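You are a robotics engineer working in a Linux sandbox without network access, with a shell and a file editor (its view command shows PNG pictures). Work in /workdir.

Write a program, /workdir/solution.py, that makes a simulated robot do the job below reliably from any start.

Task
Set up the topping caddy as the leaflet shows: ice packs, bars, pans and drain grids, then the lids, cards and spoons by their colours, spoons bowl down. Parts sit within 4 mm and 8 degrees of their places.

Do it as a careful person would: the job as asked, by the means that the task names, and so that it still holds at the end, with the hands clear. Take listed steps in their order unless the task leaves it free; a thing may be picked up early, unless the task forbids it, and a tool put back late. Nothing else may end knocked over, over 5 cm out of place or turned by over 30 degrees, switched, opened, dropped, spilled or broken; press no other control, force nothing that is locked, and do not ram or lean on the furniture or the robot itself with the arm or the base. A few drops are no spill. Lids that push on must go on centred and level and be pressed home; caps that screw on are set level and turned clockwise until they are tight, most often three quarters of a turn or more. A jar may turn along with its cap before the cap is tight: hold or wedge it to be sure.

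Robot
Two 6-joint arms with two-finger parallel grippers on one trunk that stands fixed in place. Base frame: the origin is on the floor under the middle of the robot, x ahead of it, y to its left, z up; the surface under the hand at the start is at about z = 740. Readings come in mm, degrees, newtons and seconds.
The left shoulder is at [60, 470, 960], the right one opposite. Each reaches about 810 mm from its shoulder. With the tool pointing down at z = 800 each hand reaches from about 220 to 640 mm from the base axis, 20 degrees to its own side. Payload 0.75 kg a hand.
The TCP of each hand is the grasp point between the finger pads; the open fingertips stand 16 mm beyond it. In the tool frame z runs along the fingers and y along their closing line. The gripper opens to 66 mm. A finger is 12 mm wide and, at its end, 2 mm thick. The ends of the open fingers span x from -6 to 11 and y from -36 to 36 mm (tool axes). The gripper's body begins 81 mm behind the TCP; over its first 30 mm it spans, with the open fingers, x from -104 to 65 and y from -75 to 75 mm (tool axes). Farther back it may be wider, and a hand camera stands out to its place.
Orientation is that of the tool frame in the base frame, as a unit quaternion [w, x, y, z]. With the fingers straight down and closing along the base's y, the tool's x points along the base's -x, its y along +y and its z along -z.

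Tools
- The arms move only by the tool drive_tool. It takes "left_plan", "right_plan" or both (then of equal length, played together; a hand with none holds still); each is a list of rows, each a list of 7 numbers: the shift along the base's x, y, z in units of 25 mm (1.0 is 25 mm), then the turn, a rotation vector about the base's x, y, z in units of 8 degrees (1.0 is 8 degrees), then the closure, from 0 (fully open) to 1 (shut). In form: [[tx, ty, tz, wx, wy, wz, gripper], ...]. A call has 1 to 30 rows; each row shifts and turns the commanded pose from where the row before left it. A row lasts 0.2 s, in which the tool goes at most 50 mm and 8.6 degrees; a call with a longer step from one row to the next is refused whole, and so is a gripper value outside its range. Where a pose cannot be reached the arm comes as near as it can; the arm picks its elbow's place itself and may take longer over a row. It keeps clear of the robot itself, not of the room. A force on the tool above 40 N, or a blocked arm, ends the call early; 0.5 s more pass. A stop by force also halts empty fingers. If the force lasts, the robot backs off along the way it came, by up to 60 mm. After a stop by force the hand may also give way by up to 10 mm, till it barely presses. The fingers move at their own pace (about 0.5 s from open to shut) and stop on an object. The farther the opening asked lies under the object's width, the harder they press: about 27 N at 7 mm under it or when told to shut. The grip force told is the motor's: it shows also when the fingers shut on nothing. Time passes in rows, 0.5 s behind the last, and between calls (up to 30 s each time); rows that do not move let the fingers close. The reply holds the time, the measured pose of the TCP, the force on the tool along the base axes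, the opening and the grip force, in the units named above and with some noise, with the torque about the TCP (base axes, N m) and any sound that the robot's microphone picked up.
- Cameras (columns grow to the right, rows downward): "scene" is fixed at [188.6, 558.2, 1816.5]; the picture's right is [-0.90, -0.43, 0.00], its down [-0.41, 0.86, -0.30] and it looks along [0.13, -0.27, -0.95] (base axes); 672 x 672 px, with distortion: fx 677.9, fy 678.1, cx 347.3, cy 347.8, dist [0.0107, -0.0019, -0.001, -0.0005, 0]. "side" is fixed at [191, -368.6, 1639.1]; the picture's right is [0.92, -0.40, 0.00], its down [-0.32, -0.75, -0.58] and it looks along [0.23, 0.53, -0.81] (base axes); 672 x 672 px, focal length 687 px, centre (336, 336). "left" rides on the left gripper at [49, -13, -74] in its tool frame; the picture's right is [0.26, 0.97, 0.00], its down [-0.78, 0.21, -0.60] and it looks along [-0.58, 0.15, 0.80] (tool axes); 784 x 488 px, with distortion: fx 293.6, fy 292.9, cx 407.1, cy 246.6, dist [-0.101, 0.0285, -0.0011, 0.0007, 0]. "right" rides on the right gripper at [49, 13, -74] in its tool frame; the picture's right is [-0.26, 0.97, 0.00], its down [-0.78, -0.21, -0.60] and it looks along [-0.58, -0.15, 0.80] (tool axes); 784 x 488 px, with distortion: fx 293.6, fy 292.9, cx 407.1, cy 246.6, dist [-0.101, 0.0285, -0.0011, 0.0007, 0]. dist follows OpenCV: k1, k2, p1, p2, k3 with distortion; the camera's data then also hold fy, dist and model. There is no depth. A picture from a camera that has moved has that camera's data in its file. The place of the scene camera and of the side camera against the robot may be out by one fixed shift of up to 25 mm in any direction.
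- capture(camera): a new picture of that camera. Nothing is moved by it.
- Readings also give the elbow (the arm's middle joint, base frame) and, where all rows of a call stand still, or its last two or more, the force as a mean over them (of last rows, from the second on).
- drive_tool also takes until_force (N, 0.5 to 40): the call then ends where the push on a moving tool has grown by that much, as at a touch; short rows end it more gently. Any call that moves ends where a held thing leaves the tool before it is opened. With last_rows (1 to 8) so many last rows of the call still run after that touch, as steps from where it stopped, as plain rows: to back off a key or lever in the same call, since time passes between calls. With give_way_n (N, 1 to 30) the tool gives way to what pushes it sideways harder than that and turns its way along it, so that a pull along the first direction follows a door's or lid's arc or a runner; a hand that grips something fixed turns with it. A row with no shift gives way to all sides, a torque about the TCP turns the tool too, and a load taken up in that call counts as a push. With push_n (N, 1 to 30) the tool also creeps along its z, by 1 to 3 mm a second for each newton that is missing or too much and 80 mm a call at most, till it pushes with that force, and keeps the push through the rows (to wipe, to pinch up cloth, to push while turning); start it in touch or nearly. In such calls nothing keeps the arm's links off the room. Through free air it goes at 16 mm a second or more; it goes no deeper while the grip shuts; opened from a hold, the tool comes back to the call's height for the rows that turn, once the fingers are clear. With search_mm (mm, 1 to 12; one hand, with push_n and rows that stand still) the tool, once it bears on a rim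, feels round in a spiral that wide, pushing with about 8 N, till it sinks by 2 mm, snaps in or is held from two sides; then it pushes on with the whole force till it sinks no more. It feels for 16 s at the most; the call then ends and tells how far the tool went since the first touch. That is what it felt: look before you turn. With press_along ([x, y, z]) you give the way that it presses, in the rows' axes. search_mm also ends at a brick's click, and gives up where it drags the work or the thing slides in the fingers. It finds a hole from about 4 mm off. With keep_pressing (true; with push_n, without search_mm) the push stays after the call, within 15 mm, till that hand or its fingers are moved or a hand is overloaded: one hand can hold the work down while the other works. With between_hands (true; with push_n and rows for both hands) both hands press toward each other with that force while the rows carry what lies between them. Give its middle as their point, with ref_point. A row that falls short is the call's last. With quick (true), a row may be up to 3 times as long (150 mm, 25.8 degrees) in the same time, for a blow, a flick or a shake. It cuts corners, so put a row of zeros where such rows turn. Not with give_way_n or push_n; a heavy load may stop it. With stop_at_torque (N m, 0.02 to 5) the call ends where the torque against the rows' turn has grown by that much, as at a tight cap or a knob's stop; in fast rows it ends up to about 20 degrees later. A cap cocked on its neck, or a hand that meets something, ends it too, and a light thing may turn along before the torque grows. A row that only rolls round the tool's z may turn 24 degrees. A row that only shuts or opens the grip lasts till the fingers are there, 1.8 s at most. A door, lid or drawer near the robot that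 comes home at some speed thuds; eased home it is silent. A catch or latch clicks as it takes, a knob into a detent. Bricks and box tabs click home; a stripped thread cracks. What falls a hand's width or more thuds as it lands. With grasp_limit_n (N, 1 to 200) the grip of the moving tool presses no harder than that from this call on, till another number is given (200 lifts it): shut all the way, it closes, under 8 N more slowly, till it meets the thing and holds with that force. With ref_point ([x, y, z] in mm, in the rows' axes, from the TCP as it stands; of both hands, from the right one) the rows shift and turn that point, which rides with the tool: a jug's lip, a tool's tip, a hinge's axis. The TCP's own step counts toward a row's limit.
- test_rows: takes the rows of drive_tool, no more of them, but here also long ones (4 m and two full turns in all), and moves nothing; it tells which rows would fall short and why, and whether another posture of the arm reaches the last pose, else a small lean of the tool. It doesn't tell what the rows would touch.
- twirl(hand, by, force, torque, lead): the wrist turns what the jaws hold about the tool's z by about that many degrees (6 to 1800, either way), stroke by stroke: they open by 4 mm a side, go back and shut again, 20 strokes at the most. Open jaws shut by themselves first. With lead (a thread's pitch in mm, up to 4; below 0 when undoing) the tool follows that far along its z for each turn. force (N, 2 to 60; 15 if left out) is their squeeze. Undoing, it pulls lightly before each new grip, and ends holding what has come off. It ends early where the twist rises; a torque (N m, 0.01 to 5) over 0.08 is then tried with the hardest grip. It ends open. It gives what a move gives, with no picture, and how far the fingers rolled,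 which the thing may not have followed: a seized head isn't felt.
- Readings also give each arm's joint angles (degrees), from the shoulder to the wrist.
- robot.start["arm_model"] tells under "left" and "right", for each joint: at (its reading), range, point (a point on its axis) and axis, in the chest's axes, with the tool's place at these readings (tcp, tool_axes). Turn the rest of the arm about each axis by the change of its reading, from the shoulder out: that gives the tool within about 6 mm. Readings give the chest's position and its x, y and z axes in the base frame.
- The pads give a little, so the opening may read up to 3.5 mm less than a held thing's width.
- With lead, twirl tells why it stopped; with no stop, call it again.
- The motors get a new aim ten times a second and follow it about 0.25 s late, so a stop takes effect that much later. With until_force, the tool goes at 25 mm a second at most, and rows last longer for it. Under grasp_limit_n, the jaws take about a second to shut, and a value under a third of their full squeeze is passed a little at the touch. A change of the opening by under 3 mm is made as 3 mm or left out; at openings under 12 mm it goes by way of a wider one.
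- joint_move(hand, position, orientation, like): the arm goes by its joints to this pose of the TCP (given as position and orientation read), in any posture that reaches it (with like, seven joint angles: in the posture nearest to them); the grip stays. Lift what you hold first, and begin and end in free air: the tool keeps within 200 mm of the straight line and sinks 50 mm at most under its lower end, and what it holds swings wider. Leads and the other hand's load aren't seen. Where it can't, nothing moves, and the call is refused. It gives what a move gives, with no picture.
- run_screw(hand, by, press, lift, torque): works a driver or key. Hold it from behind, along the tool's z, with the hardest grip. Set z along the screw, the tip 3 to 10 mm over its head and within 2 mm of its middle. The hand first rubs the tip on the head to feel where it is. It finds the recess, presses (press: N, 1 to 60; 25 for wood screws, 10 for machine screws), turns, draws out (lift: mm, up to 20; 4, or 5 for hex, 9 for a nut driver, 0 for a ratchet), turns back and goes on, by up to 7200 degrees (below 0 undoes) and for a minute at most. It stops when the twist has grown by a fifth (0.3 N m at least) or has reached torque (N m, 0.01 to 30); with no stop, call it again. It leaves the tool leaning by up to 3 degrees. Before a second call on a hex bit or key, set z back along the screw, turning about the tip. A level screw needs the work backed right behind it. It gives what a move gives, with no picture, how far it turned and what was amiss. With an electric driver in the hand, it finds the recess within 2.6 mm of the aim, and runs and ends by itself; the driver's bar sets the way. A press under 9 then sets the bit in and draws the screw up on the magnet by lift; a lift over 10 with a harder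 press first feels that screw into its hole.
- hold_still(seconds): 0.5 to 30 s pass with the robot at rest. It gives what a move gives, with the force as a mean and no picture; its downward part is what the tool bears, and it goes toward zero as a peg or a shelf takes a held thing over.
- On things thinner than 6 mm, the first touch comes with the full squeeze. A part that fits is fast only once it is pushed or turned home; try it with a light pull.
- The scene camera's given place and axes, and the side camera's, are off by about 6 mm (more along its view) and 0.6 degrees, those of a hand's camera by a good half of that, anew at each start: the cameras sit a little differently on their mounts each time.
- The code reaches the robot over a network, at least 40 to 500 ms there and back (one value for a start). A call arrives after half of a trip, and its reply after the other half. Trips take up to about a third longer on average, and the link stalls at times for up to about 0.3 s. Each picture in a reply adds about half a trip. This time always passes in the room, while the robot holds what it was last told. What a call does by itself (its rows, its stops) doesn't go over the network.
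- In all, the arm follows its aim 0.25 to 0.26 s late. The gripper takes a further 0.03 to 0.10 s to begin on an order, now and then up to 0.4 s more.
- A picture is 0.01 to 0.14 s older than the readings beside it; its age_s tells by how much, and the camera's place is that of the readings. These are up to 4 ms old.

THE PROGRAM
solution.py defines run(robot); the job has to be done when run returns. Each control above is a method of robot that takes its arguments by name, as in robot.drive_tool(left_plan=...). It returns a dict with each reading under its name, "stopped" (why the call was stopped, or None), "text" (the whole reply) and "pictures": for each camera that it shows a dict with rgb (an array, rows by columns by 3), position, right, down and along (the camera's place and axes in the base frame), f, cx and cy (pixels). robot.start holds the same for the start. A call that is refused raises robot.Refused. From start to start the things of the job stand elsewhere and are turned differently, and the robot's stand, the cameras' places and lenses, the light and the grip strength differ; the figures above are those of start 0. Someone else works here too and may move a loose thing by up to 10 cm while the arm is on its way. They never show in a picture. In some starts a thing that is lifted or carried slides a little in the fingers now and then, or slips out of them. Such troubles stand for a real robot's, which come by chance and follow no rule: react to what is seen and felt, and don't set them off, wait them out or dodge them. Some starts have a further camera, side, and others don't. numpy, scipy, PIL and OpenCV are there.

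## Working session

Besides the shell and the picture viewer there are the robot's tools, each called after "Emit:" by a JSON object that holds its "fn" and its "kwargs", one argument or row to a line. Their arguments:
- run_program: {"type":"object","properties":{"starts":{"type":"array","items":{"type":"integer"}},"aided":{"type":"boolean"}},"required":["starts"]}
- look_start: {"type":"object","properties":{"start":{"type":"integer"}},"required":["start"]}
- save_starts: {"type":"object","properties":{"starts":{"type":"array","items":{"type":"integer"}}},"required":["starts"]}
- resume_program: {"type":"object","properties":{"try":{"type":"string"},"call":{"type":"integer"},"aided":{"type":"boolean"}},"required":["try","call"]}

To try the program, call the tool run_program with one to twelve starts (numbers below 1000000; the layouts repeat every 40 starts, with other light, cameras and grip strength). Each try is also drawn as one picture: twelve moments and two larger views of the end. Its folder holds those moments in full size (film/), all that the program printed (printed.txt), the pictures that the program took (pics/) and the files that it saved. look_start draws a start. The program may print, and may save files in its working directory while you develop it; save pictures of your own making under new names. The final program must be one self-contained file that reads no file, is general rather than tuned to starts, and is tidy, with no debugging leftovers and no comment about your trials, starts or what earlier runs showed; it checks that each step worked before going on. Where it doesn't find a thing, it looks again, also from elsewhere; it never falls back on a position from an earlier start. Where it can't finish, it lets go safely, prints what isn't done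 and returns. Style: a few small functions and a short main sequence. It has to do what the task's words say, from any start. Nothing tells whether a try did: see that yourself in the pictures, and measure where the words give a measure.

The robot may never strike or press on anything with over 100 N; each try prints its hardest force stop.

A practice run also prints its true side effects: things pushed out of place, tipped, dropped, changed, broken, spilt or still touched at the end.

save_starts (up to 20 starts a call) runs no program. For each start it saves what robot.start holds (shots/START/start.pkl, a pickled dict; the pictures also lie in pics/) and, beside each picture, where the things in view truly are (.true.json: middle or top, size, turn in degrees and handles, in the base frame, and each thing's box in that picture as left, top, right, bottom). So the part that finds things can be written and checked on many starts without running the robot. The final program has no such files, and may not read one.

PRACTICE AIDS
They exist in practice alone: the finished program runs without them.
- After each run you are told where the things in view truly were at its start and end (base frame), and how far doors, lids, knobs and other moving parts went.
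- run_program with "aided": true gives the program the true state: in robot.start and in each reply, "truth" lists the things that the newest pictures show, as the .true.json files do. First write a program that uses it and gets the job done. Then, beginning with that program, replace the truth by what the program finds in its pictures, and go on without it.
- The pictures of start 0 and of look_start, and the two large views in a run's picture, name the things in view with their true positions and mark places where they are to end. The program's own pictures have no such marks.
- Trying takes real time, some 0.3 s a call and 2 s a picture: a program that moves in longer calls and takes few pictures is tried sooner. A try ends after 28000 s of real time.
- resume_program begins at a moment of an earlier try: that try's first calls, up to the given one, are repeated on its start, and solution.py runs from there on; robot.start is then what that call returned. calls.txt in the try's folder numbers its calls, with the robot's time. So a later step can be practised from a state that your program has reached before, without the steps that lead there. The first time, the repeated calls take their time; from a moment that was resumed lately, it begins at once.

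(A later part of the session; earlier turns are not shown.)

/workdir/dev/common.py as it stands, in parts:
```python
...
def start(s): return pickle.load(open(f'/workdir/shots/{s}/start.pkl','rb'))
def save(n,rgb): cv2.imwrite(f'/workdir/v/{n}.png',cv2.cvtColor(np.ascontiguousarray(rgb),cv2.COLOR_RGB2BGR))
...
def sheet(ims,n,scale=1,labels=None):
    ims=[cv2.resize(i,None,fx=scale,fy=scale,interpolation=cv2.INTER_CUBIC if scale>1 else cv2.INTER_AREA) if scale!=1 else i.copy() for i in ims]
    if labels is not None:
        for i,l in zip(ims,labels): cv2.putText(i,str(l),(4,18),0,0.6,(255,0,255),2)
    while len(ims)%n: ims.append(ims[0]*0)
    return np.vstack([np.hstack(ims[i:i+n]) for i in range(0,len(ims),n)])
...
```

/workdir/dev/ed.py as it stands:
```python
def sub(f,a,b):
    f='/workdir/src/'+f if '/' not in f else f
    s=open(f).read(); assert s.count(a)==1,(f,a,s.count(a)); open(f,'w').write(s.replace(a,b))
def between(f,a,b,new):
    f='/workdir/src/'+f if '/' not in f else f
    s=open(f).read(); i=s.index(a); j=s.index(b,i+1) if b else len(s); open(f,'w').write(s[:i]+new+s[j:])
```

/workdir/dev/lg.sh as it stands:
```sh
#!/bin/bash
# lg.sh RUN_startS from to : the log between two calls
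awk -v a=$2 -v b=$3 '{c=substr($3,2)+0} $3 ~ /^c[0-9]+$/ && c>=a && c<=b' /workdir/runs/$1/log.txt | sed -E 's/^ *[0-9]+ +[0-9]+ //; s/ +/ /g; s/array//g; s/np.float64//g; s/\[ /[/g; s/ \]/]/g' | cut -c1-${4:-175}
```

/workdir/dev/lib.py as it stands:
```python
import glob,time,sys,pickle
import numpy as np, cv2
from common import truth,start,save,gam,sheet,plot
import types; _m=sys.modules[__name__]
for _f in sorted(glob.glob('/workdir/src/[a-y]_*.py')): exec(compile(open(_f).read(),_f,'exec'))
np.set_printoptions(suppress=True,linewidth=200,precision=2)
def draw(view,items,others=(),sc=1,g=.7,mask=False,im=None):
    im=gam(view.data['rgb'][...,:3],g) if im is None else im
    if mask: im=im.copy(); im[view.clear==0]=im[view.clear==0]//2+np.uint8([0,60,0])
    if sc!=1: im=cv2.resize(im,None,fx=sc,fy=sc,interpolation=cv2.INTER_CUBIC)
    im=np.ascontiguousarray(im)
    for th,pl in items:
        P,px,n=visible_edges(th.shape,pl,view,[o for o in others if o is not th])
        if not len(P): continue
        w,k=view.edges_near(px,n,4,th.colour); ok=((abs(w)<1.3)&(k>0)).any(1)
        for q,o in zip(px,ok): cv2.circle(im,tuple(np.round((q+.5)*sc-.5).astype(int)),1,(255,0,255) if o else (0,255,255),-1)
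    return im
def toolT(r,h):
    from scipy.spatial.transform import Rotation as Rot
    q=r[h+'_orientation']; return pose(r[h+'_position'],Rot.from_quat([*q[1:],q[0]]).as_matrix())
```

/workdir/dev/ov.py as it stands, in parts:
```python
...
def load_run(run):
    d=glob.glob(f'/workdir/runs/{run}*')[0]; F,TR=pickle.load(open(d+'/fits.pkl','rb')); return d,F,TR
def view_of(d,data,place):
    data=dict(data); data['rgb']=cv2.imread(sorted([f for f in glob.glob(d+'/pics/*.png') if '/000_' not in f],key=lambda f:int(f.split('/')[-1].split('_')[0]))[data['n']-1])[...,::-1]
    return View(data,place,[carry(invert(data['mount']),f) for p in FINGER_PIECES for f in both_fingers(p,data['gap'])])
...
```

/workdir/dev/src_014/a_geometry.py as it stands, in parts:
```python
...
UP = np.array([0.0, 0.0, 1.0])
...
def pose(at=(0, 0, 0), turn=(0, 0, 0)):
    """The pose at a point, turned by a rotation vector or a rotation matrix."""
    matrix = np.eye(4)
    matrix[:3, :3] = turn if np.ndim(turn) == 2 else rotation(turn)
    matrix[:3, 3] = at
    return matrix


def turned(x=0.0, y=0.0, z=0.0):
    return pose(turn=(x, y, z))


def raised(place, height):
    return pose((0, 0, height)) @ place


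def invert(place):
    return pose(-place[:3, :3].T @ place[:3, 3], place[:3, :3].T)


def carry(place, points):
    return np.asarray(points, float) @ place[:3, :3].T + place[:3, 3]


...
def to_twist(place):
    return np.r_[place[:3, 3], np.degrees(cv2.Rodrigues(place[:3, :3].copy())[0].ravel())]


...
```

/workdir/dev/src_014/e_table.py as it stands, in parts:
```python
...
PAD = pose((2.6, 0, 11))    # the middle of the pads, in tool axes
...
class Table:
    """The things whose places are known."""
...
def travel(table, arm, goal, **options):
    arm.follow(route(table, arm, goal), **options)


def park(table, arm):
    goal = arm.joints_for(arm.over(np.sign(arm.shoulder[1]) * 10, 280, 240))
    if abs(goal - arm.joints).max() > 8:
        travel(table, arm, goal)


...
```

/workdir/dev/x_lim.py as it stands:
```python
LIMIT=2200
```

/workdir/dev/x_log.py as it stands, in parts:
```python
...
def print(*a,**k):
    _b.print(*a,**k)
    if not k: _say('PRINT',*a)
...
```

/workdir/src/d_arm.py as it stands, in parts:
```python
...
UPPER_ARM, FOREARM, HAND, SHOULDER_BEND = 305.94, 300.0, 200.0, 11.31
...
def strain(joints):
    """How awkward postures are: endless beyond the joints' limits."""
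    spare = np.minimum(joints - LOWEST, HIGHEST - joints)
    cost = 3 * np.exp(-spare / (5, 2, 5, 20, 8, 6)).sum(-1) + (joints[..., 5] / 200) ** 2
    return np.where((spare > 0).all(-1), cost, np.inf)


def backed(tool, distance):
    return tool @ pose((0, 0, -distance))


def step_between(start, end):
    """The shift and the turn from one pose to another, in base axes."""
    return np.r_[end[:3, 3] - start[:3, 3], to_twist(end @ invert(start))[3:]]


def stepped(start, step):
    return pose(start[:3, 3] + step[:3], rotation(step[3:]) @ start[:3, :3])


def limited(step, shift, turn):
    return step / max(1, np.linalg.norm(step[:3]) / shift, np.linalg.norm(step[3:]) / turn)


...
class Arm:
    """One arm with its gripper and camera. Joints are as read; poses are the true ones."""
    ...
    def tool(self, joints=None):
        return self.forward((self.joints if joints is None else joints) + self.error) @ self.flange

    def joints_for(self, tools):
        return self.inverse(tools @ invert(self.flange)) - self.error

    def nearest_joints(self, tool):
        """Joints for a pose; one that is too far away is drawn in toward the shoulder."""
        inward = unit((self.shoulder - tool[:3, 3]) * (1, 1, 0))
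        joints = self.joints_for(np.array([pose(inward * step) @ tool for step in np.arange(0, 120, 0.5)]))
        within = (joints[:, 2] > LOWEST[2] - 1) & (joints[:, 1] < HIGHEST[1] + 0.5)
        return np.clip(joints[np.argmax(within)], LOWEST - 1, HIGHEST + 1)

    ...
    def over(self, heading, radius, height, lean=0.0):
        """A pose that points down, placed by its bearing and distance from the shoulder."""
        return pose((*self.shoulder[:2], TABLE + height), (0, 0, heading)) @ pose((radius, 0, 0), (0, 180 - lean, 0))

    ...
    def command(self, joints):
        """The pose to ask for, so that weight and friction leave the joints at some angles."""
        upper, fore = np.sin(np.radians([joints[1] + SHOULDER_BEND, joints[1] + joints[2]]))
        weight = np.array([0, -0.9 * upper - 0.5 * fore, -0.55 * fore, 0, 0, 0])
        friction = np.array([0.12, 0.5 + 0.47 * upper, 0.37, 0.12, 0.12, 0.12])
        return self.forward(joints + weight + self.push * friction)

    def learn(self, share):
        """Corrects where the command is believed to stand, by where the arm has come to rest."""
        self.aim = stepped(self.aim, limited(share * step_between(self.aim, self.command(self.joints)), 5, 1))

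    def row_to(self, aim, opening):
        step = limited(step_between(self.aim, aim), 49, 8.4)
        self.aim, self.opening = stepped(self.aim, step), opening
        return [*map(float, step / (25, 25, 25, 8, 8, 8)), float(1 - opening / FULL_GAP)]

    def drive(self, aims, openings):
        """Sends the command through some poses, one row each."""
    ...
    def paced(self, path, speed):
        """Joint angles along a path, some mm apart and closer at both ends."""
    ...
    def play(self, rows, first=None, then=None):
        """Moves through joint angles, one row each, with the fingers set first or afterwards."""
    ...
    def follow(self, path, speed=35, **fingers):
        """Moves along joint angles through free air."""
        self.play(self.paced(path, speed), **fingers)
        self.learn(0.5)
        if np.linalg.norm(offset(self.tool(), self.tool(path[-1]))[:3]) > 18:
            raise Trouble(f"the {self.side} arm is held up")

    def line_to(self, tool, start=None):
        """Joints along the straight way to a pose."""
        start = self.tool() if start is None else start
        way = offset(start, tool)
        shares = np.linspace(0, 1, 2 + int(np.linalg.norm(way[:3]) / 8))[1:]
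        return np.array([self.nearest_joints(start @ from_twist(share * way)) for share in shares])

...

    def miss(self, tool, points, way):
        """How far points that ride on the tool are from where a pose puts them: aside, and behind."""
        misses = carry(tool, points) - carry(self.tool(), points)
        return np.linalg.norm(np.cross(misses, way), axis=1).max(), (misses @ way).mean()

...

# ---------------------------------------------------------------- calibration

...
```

View /workdir/v/a.png

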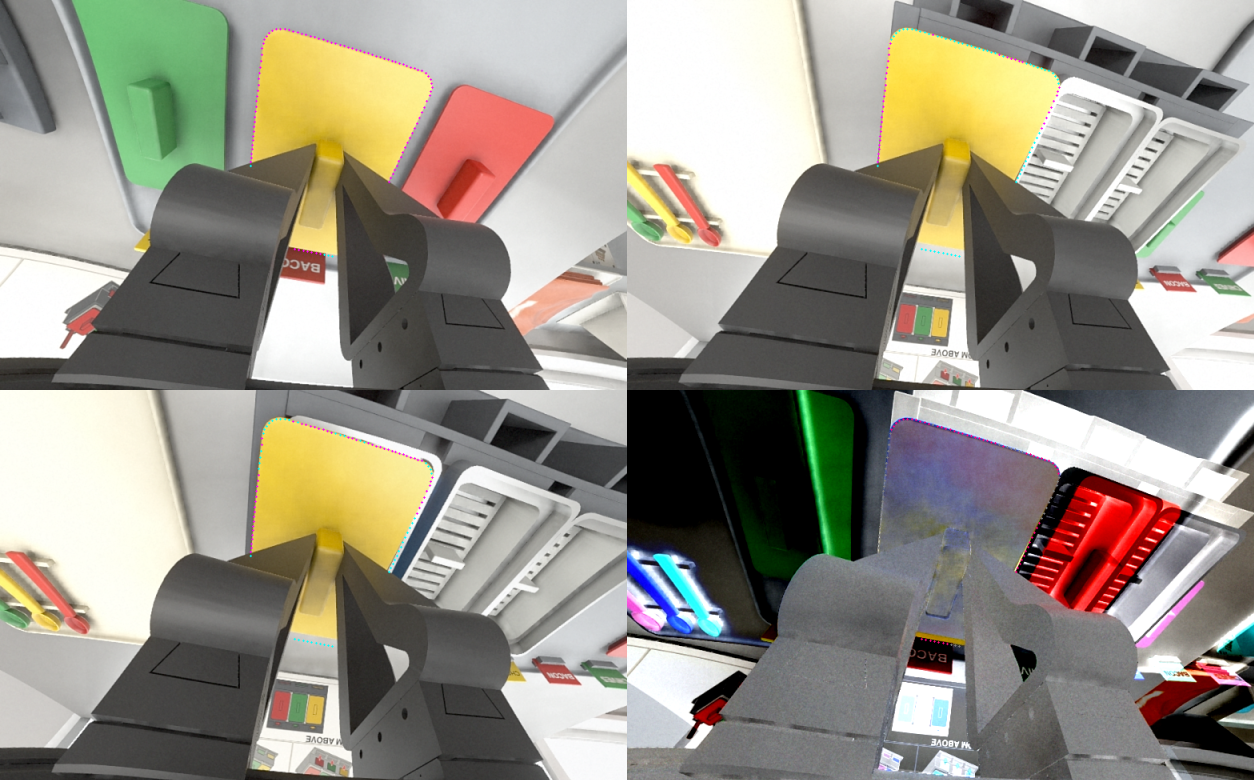

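```bash
cd /workdir; cat dev/ed.py; python - <<'E'
import sys; sys.path.insert(0,'dev')
from ed import *
between('src/d_arm.py','    def learn(self, share):','    def row_to','''    def learn(self):
        """Corrects where the command is believed to stand, by where the arm has come to rest."""
        step = step_between(self.aim, self.command(self.joints))
        step[3:] *= np.linalg.norm(step[3:]) > 0.7
        self.aim = stepped(self.aim, limited(step / 2, 5, 1))

''')
sub('src/d_arm.py','self.learn(0.5)','self.learn()')
between('src/d_arm.py','    def miss(self','# ---------------------------------------------------------------- calibration','''    def shift(self, by, speed=5):
        """Moves the command straight on, without turning it."""
        rows = 1 + int(np.linalg.norm(by) / speed)
        aims = [pose(by * min(row / rows, 1)) @ self.aim for row in range(1, rows + 3)]
        self.drive(aims, [self.opening] * len(aims))

    def miss(self, tool, point):
        """The way from a point that rides on the tool to where a pose puts it."""
        return carry(tool, point) - carry(self.tool(), point)

    def settle(self, tool, point, way, **fingers):
        """Runs up to a pose in steps, each of which makes up for the last one's miss at a point.

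        Each joint comes in as it will go on along the way, so that its friction stays the same.
        """
        goal = self.nearest_joints(tool)
        onward = goal - self.nearest_joints(pose(-12 * way) @ tool)
        onward = np.copysign(np.maximum(abs(onward), (0.5, 0.9, 0.9, 0, 0, 0)), onward)
        run_up = (backed(self.tool(goal - onward), HAND) - backed(self.tool(goal), HAND))[:3, 3]
        far, near = (pose(share * run_up) @ tool for share in (1.4, 0.7))
        rows = self.paced(self.line_to(far), 18)
        self.play(np.vstack([rows, np.linspace(rows[-1], self.nearest_joints(near), 4)]), **fingers)
        for share in (0.3, 0):
            self.shift(self.miss(pose(share * run_up) @ tool, point))


''')
E
cat > dev/x_probe7.py <<'E'
np.set_printoptions(suppress=True,linewidth=200,precision=1)
def run(robot):
    import pickle
    f=open('log.txt','w',buffering=1); rng=np.random.default_rng(int(abs(robot.start['right_position'][0])*10)); out=[]
    table,arms=Table(),[Arm(robot,'left'),Arm(robot,'right')]
    for a in arms: park(table,a)
    for a in arms:
        n=0
        for i in range(200):
            t=a.over(rng.uniform(-45,0)*np.sign(a.shoulder[1]),rng.uniform(330,660),150,rng.uniform(-10,35))@turned(z=rng.uniform(-120,120))@turned(x=rng.uniform(-12,12))
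            if not strain(a.joints_for(np.array([t,raised(t,25),raised(t,-40)]))).max()<2.5: continue
            travel(table,a,a.joints_for(raised(t,22))); p=PAD[:3,3]; _s=a.shift; ms=[]
            def sh(by,**k): ms.append(by); _s(by,**k)
            a.shift=sh; a.settle(t,p,-UP); del a.shift
            m=[a.miss(t,p)]; d=0; rot=step_between(a.tool(),t)[3:]
            for s in (3,4,8,25):
                d+=s; a.shift(-UP*s); m.append(a.miss(raised(t,-d),p))
            out.append((a.side,a.joints.copy(),np.array(m),rot)); print(a.side[0],a.joints.round().astype(int),*m,'rot',rot,file=f)
            n+=1
            if n==10: break
        park(table,a)
    m=np.array([o[2] for o in out]); print('aside rms',np.sqrt((m[...,:2]**2).sum(2).mean(0)).round(2).tolist(),'max',np.sqrt((m[...,:2]**2).sum(2).max(0)),'z',m[...,2].mean(0),m[...,2].std(0),'rot',np.array([o[3] for o in out]).std(0).round(2).tolist())
E
python dev/build.py x_probe7.py x_guard.py x_lim.py; grep -n "def settle" -A22 src/d_arm.py | tail -8
```

```text
def sub(f,a,b):
    f='/workdir/src/'+f if '/' not in f else f
    s=open(f).read(); assert s.count(a)==1,(f,a,s.count(a)); open(f,'w').write(s.replace(a,b))
def between(f,a,b,new):
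    f='/workdir/src/'+f if '/' not in f else f
    s=open(f).read(); i=s.index(a); j=s.index(b,i+1) if b else len(s); open(f,'w').write(s[:i]+new+s[j:])
1766 lines
231-
232-# ---------------------------------------------------------------- calibration
233-
234-LIKELY_ERRORS = np.array([1.5, 0.6, 0.6, 4, 2, 4, 0.8, 0.8, 0.8, 0.3, 0.3, 0.3])
235-
236-
237-def find_mount(arm):
238-    """Finds where the hand's camera sits from how it sees the fingers."""
```

Emit:
{"fn": "run_program", "kwargs": {
  "starts": [2,6],
  "aided": true
}}

```text
start 2: the program ran to its end; ended at 371 s after 165 calls; force stops 0; side effects: none; picture: runs/020_start2/film.png
truly, at the start (base frame, mm): topping caddy middle [465.0, 78.0, 775.0], turned -164.0 degrees; ice pack middle [562.0, -139.0, 754.0], turned -91.0 degrees; pan bar middle [420.0, -325.0, 756.0], turned -88.0 degrees; ice pack middle [565.0, -217.0, 754.0], turned -85.0 degrees; pan bar middle [421.0, -361.0, 756.0], turned -88.0 degrees; topping pan middle [408.0, 459.0, 769.0], turned -90.0 degrees; drain grid middle [407.0, -143.0, 758.0], turned -88.0 degrees; yellow pan lid middle [549.0, 365.0, 758.0], turned -90.0 degrees; cheese card middle [639.0, 277.0, 764.0], turned -90.0 degrees; yellow topping spoon middle [587.0, -314.0, 753.0], turned 92.0 degrees; topping pan middle [408.0, 365.0, 769.0], turned -90.0 degrees; drain grid middle [410.0, -209.0, 758.0], turned -88.0 degrees; green pan lid middle [549.0, 271.0, 758.0], turned -90.0 degrees; chives card middle [639.0, 453.0, 764.0], turned -90.0 degrees; green topping spoon middle [588.0, -352.0, 753.0], turned 92.0 degrees; topping pan middle [408.0, 271.0, 769.0], turned -90.0 degrees
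truly, at the end (base frame, mm): topping caddy middle [465.0, 78.0, 775.0], turned -164.0 degrees; ice pack middle [562.0, -139.0, 754.0], turned -91.0 degrees; pan bar middle [420.0, -325.0, 756.0], turned -88.0 degrees; ice pack middle [565.0, -217.0, 754.0], turned -85.0 degrees; pan bar middle [421.0, -361.0, 756.0], turned -88.0 degrees; topping pan middle [408.0, 459.0, 769.0], turned -90.0 degrees; drain grid middle [407.0, -143.0, 758.0], turned -88.0 degrees; yellow pan lid middle [549.0, 365.0, 758.0], turned -90.0 degrees; cheese card middle [639.0, 277.0, 764.0], turned -90.0 degrees; yellow topping spoon middle [587.0, -314.0, 753.0], turned 92.0 degrees; topping pan middle [408.0, 365.0, 769.0], turned -90.0 degrees; drain grid middle [410.0, -209.0, 758.0], turned -88.0 degrees; green pan lid middle [549.0, 271.0, 758.0], turned -90.0 degrees; chives card middle [639.0, 453.0, 764.0], turned -90.0 degrees; green topping spoon middle [588.0, -352.0, 753.0], turned 92.0 degrees; topping pan middle [408.0, 271.0, 769.0], turned -90.0 degrees
aside rms [0.92, 0.84, 0.8, 0.93, 1.12] max [2.  1.6 1.5 1.8 2.5] z [ 0.5  0.1 -0.4 -0.2 -0. ] [0.8 0.7 0.9 1.1 1.1] rot [0.25, 0.27, 0.17]
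calls 165 real 110 s, in robot 108 s, cpu 2 s alarm True

start 6: the program ran to its end; ended at 354 s after 167 calls; force stops 0; side effects: none; picture: runs/020_start6/film.png
truly, at the start (base frame, mm): topping caddy middle [468.0, 129.0, 775.0], turned 83.0 degrees; ice pack middle [580.0, -107.0, 754.0], turned -93.0 degrees; pan bar middle [429.0, -286.0, 756.0], turned -90.0 degrees; ice pack middle [580.0, -185.0, 754.0], turned -87.0 degrees; pan bar middle [429.0, -322.0, 756.0], turned -90.0 degrees; topping pan middle [408.0, 509.0, 769.0], turned -90.0 degrees; drain grid middle [425.0, -104.0, 758.0], turned -90.0 degrees; yellow pan lid middle [549.0, 415.0, 758.0], turned -90.0 degrees; cheese card middle [639.0, 327.0, 764.0], turned -90.0 degrees; yellow topping spoon middle [597.0, -283.0, 753.0], turned 90.0 degrees; topping pan middle [408.0, 415.0, 769.0], turned -90.0 degrees; drain grid middle [425.0, -170.0, 758.0], turned -90.0 degrees; green pan lid middle [549.0, 321.0, 758.0], turned -90.0 degrees; chives card middle [639.0, 503.0, 764.0], turned -90.0 degrees; green topping spoon middle [596.0, -321.0, 753.0], turned 90.0 degrees; topping pan middle [408.0, 321.0, 769.0], turned -90.0 degrees
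truly, at the end (base frame, mm): topping caddy middle [468.0, 129.0, 775.0], turned 83.0 degrees; ice pack middle [580.0, -107.0, 754.0], turned -93.0 degrees; pan bar middle [429.0, -286.0, 756.0], turned -90.0 degrees; ice pack middle [580.0, -185.0, 754.0], turned -87.0 degrees; pan bar middle [429.0, -322.0, 756.0], turned -90.0 degrees; topping pan middle [408.0, 509.0, 769.0], turned -90.0 degrees; drain grid middle [425.0, -104.0, 758.0], turned -90.0 degrees; yellow pan lid middle [549.0, 415.0, 758.0], turned -90.0 degrees; cheese card middle [639.0, 327.0, 764.0], turned -90.0 degrees; yellow topping spoon middle [597.0, -283.0, 753.0], turned 90.0 degrees; topping pan middle [408.0, 415.0, 769.0], turned -90.0 degrees; drain grid middle [425.0, -170.0, 758.0], turned -90.0 degrees; green pan lid middle [549.0, 321.0, 758.0], turned -90.0 degrees; chives card middle [639.0, 503.0, 764.0], turned -90.0 degrees; green topping spoon middle [596.0, -321.0, 753.0], turned 90.0 degrees; topping pan middle [408.0, 321.0, 769.0], turned -90.0 degrees
aside rms [0.78, 0.93, 1.0, 1.27, 1.37] max [1.6 1.9 1.9 2.7 3. ] z [ 0.3  0.3  0.2 -0.1 -0.3] [0.9 0.9 0.9 0.8 1.3] rot [0.25, 0.21, 0.16]
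calls 167 real 108 s, in robot 106 s, cpu 2 s alarm True
```

```bash
cd /workdir; cat runs/020_start6/log.txt
```

```text
l [-16  11 121   0  30 -47] [-0.1  0.1  0.2] [0.7 0.  1.3] [-0.5  0.   0.9] [-1.2 -0.2  0.1] [ 0.6 -0.6  0.6] rot [-0.2 -0.1  0. ]
l [ -4  33  84  -5  45 117] [ 0.7 -0.7  0.6] [-0.1 -0.7 -0.6] [-0.3 -0.8 -0.8] [-0.4 -0.8 -0.1] [ 1.1 -0.9 -0.4] rot [-0.1 -0.1 -0. ]
l [-26  40  72  15  50  -3] [ 0.4 -0.   1. ] [ 0.2 -0.1  0.9] [-0.  -0.1 -0.4] [-0.5 -0.  -0.4] [ 0.1 -0.3  0.9] rot [-0.1 -0.3 -0.2]
l [-27  15 118  -1  23 -45] [-0.1  0.1 -0.1] [ 0.1 -0.5 -0.2] [-0.1 -0.3 -0.2] [-0.3 -0.7 -0.7] [-1.2 -0.7 -0.5] rot [-0.1 -0.4  0.1]
l [-26  45  61   0  73  76] [ 0.  -0.2  0.6] [-0.7  0.3  0.4] [-0.8  0.   0.2] [-0.2 -0.2 -0.6] [ 0.5 -0.6 -1.2] rot [-0.   0.1  0. ]
l [-15  27  93   3  59 -78] [-0.2 -0.9 -0.1] [-0.5 -0.8 -0.6] [-0.1 -1.  -0.4] [-0.6 -0.9 -1.1] [ 0.9 -1.4 -0.1] rot [ 0.2  0.  -0. ]
l [-32  33  89  14  29  26] [ 0.3 -0.1  0.6] [0.  0.2 0.6] [-0.4  0.3  0.6] [-0.8 -0.3  0.6] [-0.2 -1.2  1. ] rot [-0.5 -0.1 -0.4]
l [-23  33  88   9  31 -60] [-0.4 -0.5  1.1] [-0.8 -0.3 -0.5] [-1.3  0.  -0.3] [-2.5 -1.1 -0.7] [-2.4 -1.8 -1.2] rot [-0.6 -0.5 -0. ]
l [-38  20 111 -14  18 132] [ 0.5 -0.8  0.3] [ 0.4 -0.9 -0. ] [-0.3 -0.3  0.2] [-0.3 -1.1  0.1] [-1.1 -1.3  0.3] rot [0.1 0.  0.3]
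l [-41  50  51   2  78  26] [1.  0.2 2.6] [0.1 0.6 2.2] [0.1 0.5 2.4] [-1.4  0.5  1.9] [-1.3  0.1  1.9] rot [-0.2  0.1  0.1]
r [43 35 84  1 33 47] [ 0.2  1.2 -0.4] [-0.2  1.2 -0.8] [ 0.   0.9 -0.8] [ 0.1  0.9 -1.3] [-0.3  0.3 -0.3] rot [ 0.5 -0.5  0.1]
r [ 13  34  82  -3  50 -67] [ 0.6  0.  -0.6] [ 0.4 -0.2  0.5] [ 0.2 -0.3  0.6] [ 0.6 -0.1  0.8] [ 0.8 -0.5 -0.2] rot [-0.1  0.   0.1]
r [ 19  14 115  -1  43 106] [-0.6 -0.3  0. ] [-1.3 -0.8 -0.3] [-1.3 -0.7 -0. ] [-1.  -0.6 -0.8] [ 1.4  0.3 -0.9] rot [-0.1 -0.4  0.1]
r [  4  36  78  -6  65 121] [0.  0.8 2.2] [-0.3  0.7  2.5] [-1.8  0.7  1.1] [0.2 0.7 1. ] [-0.4  0.3  0.8] rot [-0.3 -0.2 -0.1]
r [  37   11  119    1   46 -115] [-0.7  0.6 -0.6] [0.3 0.7 0.5] [-0.2  0.5  0.4] [ 0.2  1.2 -0.3] [-0.   0.4  1.1] rot [-0.1  0.1  0.2]
r [ 33  53  47   1  60 102] [-0.7  0.1  0.1] [-1.4 -0.5 -0.3] [-0.  -0.9  1.8] [ 0.1 -0.7  1.1] [-0.1 -1.2 -4.5] rot [ 0.3 -0.5  0.2]
r [ 14  11 125   2  17 -30] [ 0.5 -0.1 -0.6] [ 0.8 -0.3 -0.3] [ 0.7 -0.4 -0.9] [ 1.4 -0.1 -1.5] [ 1.1 -0.9 -1.1] rot [ 0.1 -0.2  0.3]
r [ 35  14 117 -13  34 -38] [ 0.8  0.2 -1.1] [ 0.4 -0.2 -0.6] [ 1.5  0.5 -0.5] [ 2.1  0.5 -0.4] [ 2.1 -0.3 -1.1] rot [ 0.1 -0.1  0.1]
r [ 4 40 70  4 62 64] [ 0.4 -1.5 -0.6] [ 1.3 -1.4  0.2] [ 0.7 -1.6 -0.7] [ 1.8 -1.2  0.4] [ 0.3 -1.5 -1.9] rot [-0.2 -0.2  0. ]
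r [33 42 74  2 27 83] [-0.3  0.2 -0.1] [0.4 0.7 1.8] [0.5 0.6 1.7] [ 0.5 -0.1  0.3] [-0.1 -0.8 -0.3] rot [-0.1 -0.4  0.1]
```

```bash
cd /workdir; grep -n "left the" runs/01[034]_start*/log.txt | grep TEXT | cut -c1-260; bash dev/lg.sh 014_start0 312 323 170 | tail -14; ls runs | tr '\n' ' '
```

```text
runs/014_start0/log.txt:549: 359  866 c322    TEXT stopped in row 16 (left hand): the held thing left the tool; the commanded pose is now the measured one
c317 L settle [405.3 567.1 823.6] d 2 miss [-0.3 0.1 0.3] [-0. -0.1 0.3] q [13 16 117 6 45 -80] gap 13.4 F [1 0 2]
c318 L creep [405.2 567.5 803.6] d 20 miss [0.2 0.4 -0.4] [0.1 0.2 0.3] q [13 19 118 7 42 -81] gap 13.4 F [1 -1 1]
c319 L grip 0 gap 2.2 force 26.9 moved [-0. 0.1 0.1 -0. -0. -0.]
c320 L creep [405.3 567.9 833.1] d 30 miss [1.2 0.8 -0.] [0.1 0.2 0.] q [13 16 116 7 48 -81] gap 2.2 F [1 0 -4]
c321 fit#246 pan pic [321] sup 0.77 n 221 [-0.2 -0.1 -0. -0.4 0.7 -0.2]
c321 fit#247 pan pic [321] sup 0.78 n 220 [-0.3 -0. 0.7 -0.8 0.8 -0.2]
c321 plan 
c321 -> ('seat', 'left', (0.7), ([415.8, 251.7, 774. , -0. , -0.1, -22.4]), 'hold', ([2.6, -56. , 57.9, 0.3, 179.2, -0.7]))
c321 seat 
c322 TEXT stopped in row 16 (left hand): the held thing left the tool; the commanded pose is now the measured one
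c322 L follow [396.9 198.9 890.] d 374 miss [38.8 94. 19.9] [0.1 0. 27.7] q [-27 16 98 5 64 -34] gap 0.0 F [-2 1 -1]
c322 PRINT the pan slipped out of the left hand
c322 seek 
c323 L follow [385.8 356.6 882.6] d 85 miss [-0.5 -0.1 -2.] [0.4 0.2 0.2] q [-21 2 125 5 43 -6] gap 66.0 F [4 -2 0]
003_start0 004_start0 005_start0 006_start0 007_start0 007_start3 008_start0 008_start13 008_start19 008_start21 008_start3 008_start31 008_start4 008_start7 009_start0 010_start0 010_start11 010_start23 011_start0 012_start0 013_start0 014_start0 014_start1 014_start2 014_start3 014_start5 014_start6 015_start0 016_start0 017_start40 017_start41 017_start42 017_start43 017_start44 017_start45 017_start46 017_start47 017_start48 017_start49 017_start50 017_start51 018_start53 018_start54 018_start57 018_start58 018_start61 018_start65 018_start69 018_start75 019_start1 020_start2 020_start6 
```

```bash
cd /workdir/dev; grep -h "has slid" ../runs/01[234]_start*/log.txt | sed -E 's/ +/ /g' | cut -c1-80 | tr '\n' ';'; python - <<'E'
from ov import *
d,F,TR=load_run('014_start0')
ims=[]
for c in (324,326,328):
    f=[f for f in F if any(v[0]['call']==c for v in f['views'])]
    if f:
        v=[v for v in f[0]['views'] if v[0]['call']==c][0]; ims.append(gam(view_of(d,*v).data['rgb'],.7))
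    print(c,[(t['centre'],t['yaw'],t['tilt']) for t in TR.get(c) or [] if 'topping pan' in t['name'] or 'caddy' in t['name']])
save('a',sheet(ims[:2],2,.7))
# in-hand history: changes between consecutive in-hand fits
for run in ('014_start0','014_start1','014_start2','014_start3','014_start5','014_start6'):
    d,F,TR=load_run(run); last=None; out=[]
    S=[f for f in F if f['who']=='sight_load' and f['spread'][0]==6]
    for a,b in zip(S,S[1:]):
        ca,cb=a['views'][0][0]['call'],b['views'][0][0]['call']
        if a['shape']==b['shape'] and 2<=cb-ca<=3 and min(a['support'],b['support'])>.75:
            t=to_twist(invert(PAD)@b['place']@invert(a['place'])@PAD)
            if abs(t).max()>1.5: out.append('%s c%d x%.1f z%.1f p%.1f'%(a['shape'][:5],cb,t[0],t[2],t[4]))
            else: out.append('.')
    print(run,' '.join(out))
E
```

```text
1044 2415 c944 PRINT the red card has slid in the fingers; 805 1926 c766 PRINT the drain grid has slid in the fingers; 846 2018 c798 PRINT the drain grid has slid in the fingers; 848 2020 c800 PRINT the drain grid has slid in the fingers; 634 1528 c609 PRINT the yellow lid has slid in the fingers; 636 1531 c611 PRINT the yellow lid has slid in the fingers;1613 3291 c1271 PRINT the green card has slid in the fingers; 939 2430 c892 PRINT the drain grid has slid in the fingers;1523 3556 c1256 PRINT the red card has slid in the fingers;1525 3560 c1258 PRINT the red card has slid in the fingers;1644 3835 c1346 PRINT the green spoon has slid in the fingers;1649 3840 c1348 PRINT the green spoon has slid in the fingers;1652 3844 c1350 PRINT the green spoon has slid in the fingers;1656 3849 c1352 PRINT the green spoon has slid in the fingers;1691 3942 c1382 PRINT the red spoon has slid in the fingers;1695 3947 c1384 PRINT the red spoon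 has slid in the fingers;1485 3514 c1359 PRINT the green card has slid in the fingers;1496 3539 c1368 PRINT the green card has slid in the fingers;324 [([416.0, 247.0, 775.0], -22.0, 0), ([352.0, 660.0, 769.0], -90.0, 0), ([426.0, 400.0, 778.0], -158.0, 2), ([348.0, 284.0, 799.0], -22.0, 0)]
326 [([416.0, 247.0, 775.0], -22.0, 0), ([352.0, 660.0, 769.0], -90.0, 0), ([426.0, 400.0, 778.0], -158.0, 2), ([348.0, 284.0, 799.0], -22.0, 0)]
328 [([416.0, 247.0, 775.0], -22.0, 0), ([352.0, 660.0, 769.0], -90.0, 0), ([426.0, 400.0, 778.0], -158.0, 2), ([348.0, 284.0, 799.0], -22.0, 0)]
014_start0 . . . . . . . . . . . . drain c558 x-1.7 z-0.1 p0.1 . . . . . card c748 x0.6 z-2.0 p-0.6 . . card c788 x-0.0 z-0.0 p-1.6 card c797 x-0.2 z1.6 p-0.7 card c806 x-0.9 z2.8 p-0.1 . card c824 x-0.4 z1.8 p-0.1 card c831 x-0.9 z0.5 p-2.3 card c833 x1.0 z0.7 p3.5 card c835 x0.4 z-1.6 p-0.2 . card c850 x-1.4 z1.3 p-1.9 card c859 x-0.3 z1.1 p-0.8 . . . . . spoon c974 x0.5 z1.8 p0.2 .
014_start1 . . . . . . bar c188 x3.6 z-4.6 p1.4 bar c224 x0.6 z-0.2 p1.6 . . . . . . . . . . drain c752 x0.2 z-0.1 p0.3 . . drain c800 x0.5 z-1.2 p10.9 drain c802 x0.3 z0.1 p4.6
014_start2 . . ice p c116 x-0.7 z0.8 p1.6 . . .
014_start3 . . bar c141 x3.2 z-0.7 p2.5 bar c147 x-1.1 z3.0 p-0.1 bar c154 x2.0 z0.4 p1.4 bar c202 x1.5 z-1.7 p0.5 . bar c258 x2.5 z-4.2 p1.7 . . . . . . . . drain c479 x3.3 z-1.3 p2.2 drain c482 x-3.1 z1.1 p-1.9 drain c489 x-5.6 z2.2 p-3.2 . . . . lid c611 x0.1 z-0.3 p-17.0 . . . . . . . . . . . . . . . . . . . . . . . . . . . . . . . . . . . . . . . . . . . . . . . . . . . .
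014_start5 . . . . . bar c292 x1.2 z-2.2 p0.8 . bar c326 x-1.3 z-1.4 p1.7 . . drain c441 x2.3 z-0.1 p0.5 drain c444 x-2.2 z0.1 p-0.4 . . . . . . . . . . . card c1150 x0.0 z-1.0 p-2.1 . . card c1222 x0.7 z-2.7 p-0.5 . . . card c1258 x3.1 z0.2 p-6.2 . spoon c1316 x0.4 z-0.5 p-0.7 spoon c1348 x-1.6 z-0.5 p11.0 spoon c1350 x-4.3 z-3.9 p24.3
014_start6 . ice p c86 x-0.1 z2.2 p2.9 ice p c115 x0.1 z2.9 p5.0 . . . . . pan c256 x0.2 z-1.6 p0.0 pan c293 x-0.4 z1.7 p0.3 . . . . . . . . . . drain c440 x-0.0 z-0.1 p2.5 . . . . drain c645 x-2.8 z-1.0 p-2.0 drain c648 x2.9 z-0.1 p2.0 drain c662 x-5.3 z-3.2 p-3.8 drain c669 x-5.5 z0.8 p-3.5 . . . lid c816 x-0.3 z1.8 p3.2 . . . . . . . . . . . . . . . . . . . . . . . . . . . . . . . . . . . . . . . . . . . . . . . . . . . . . . . . . . . . lid c1306 x-0.4 z1.8 p4.6 card c1345 x1.4 z-3.7 p0.5 card c1361 x0.3 z-0.7 p-6.1 card c1385 x0.3 z-1.6 p0.7 spoon c1436 x0.2 z0.1 p-4.5
```

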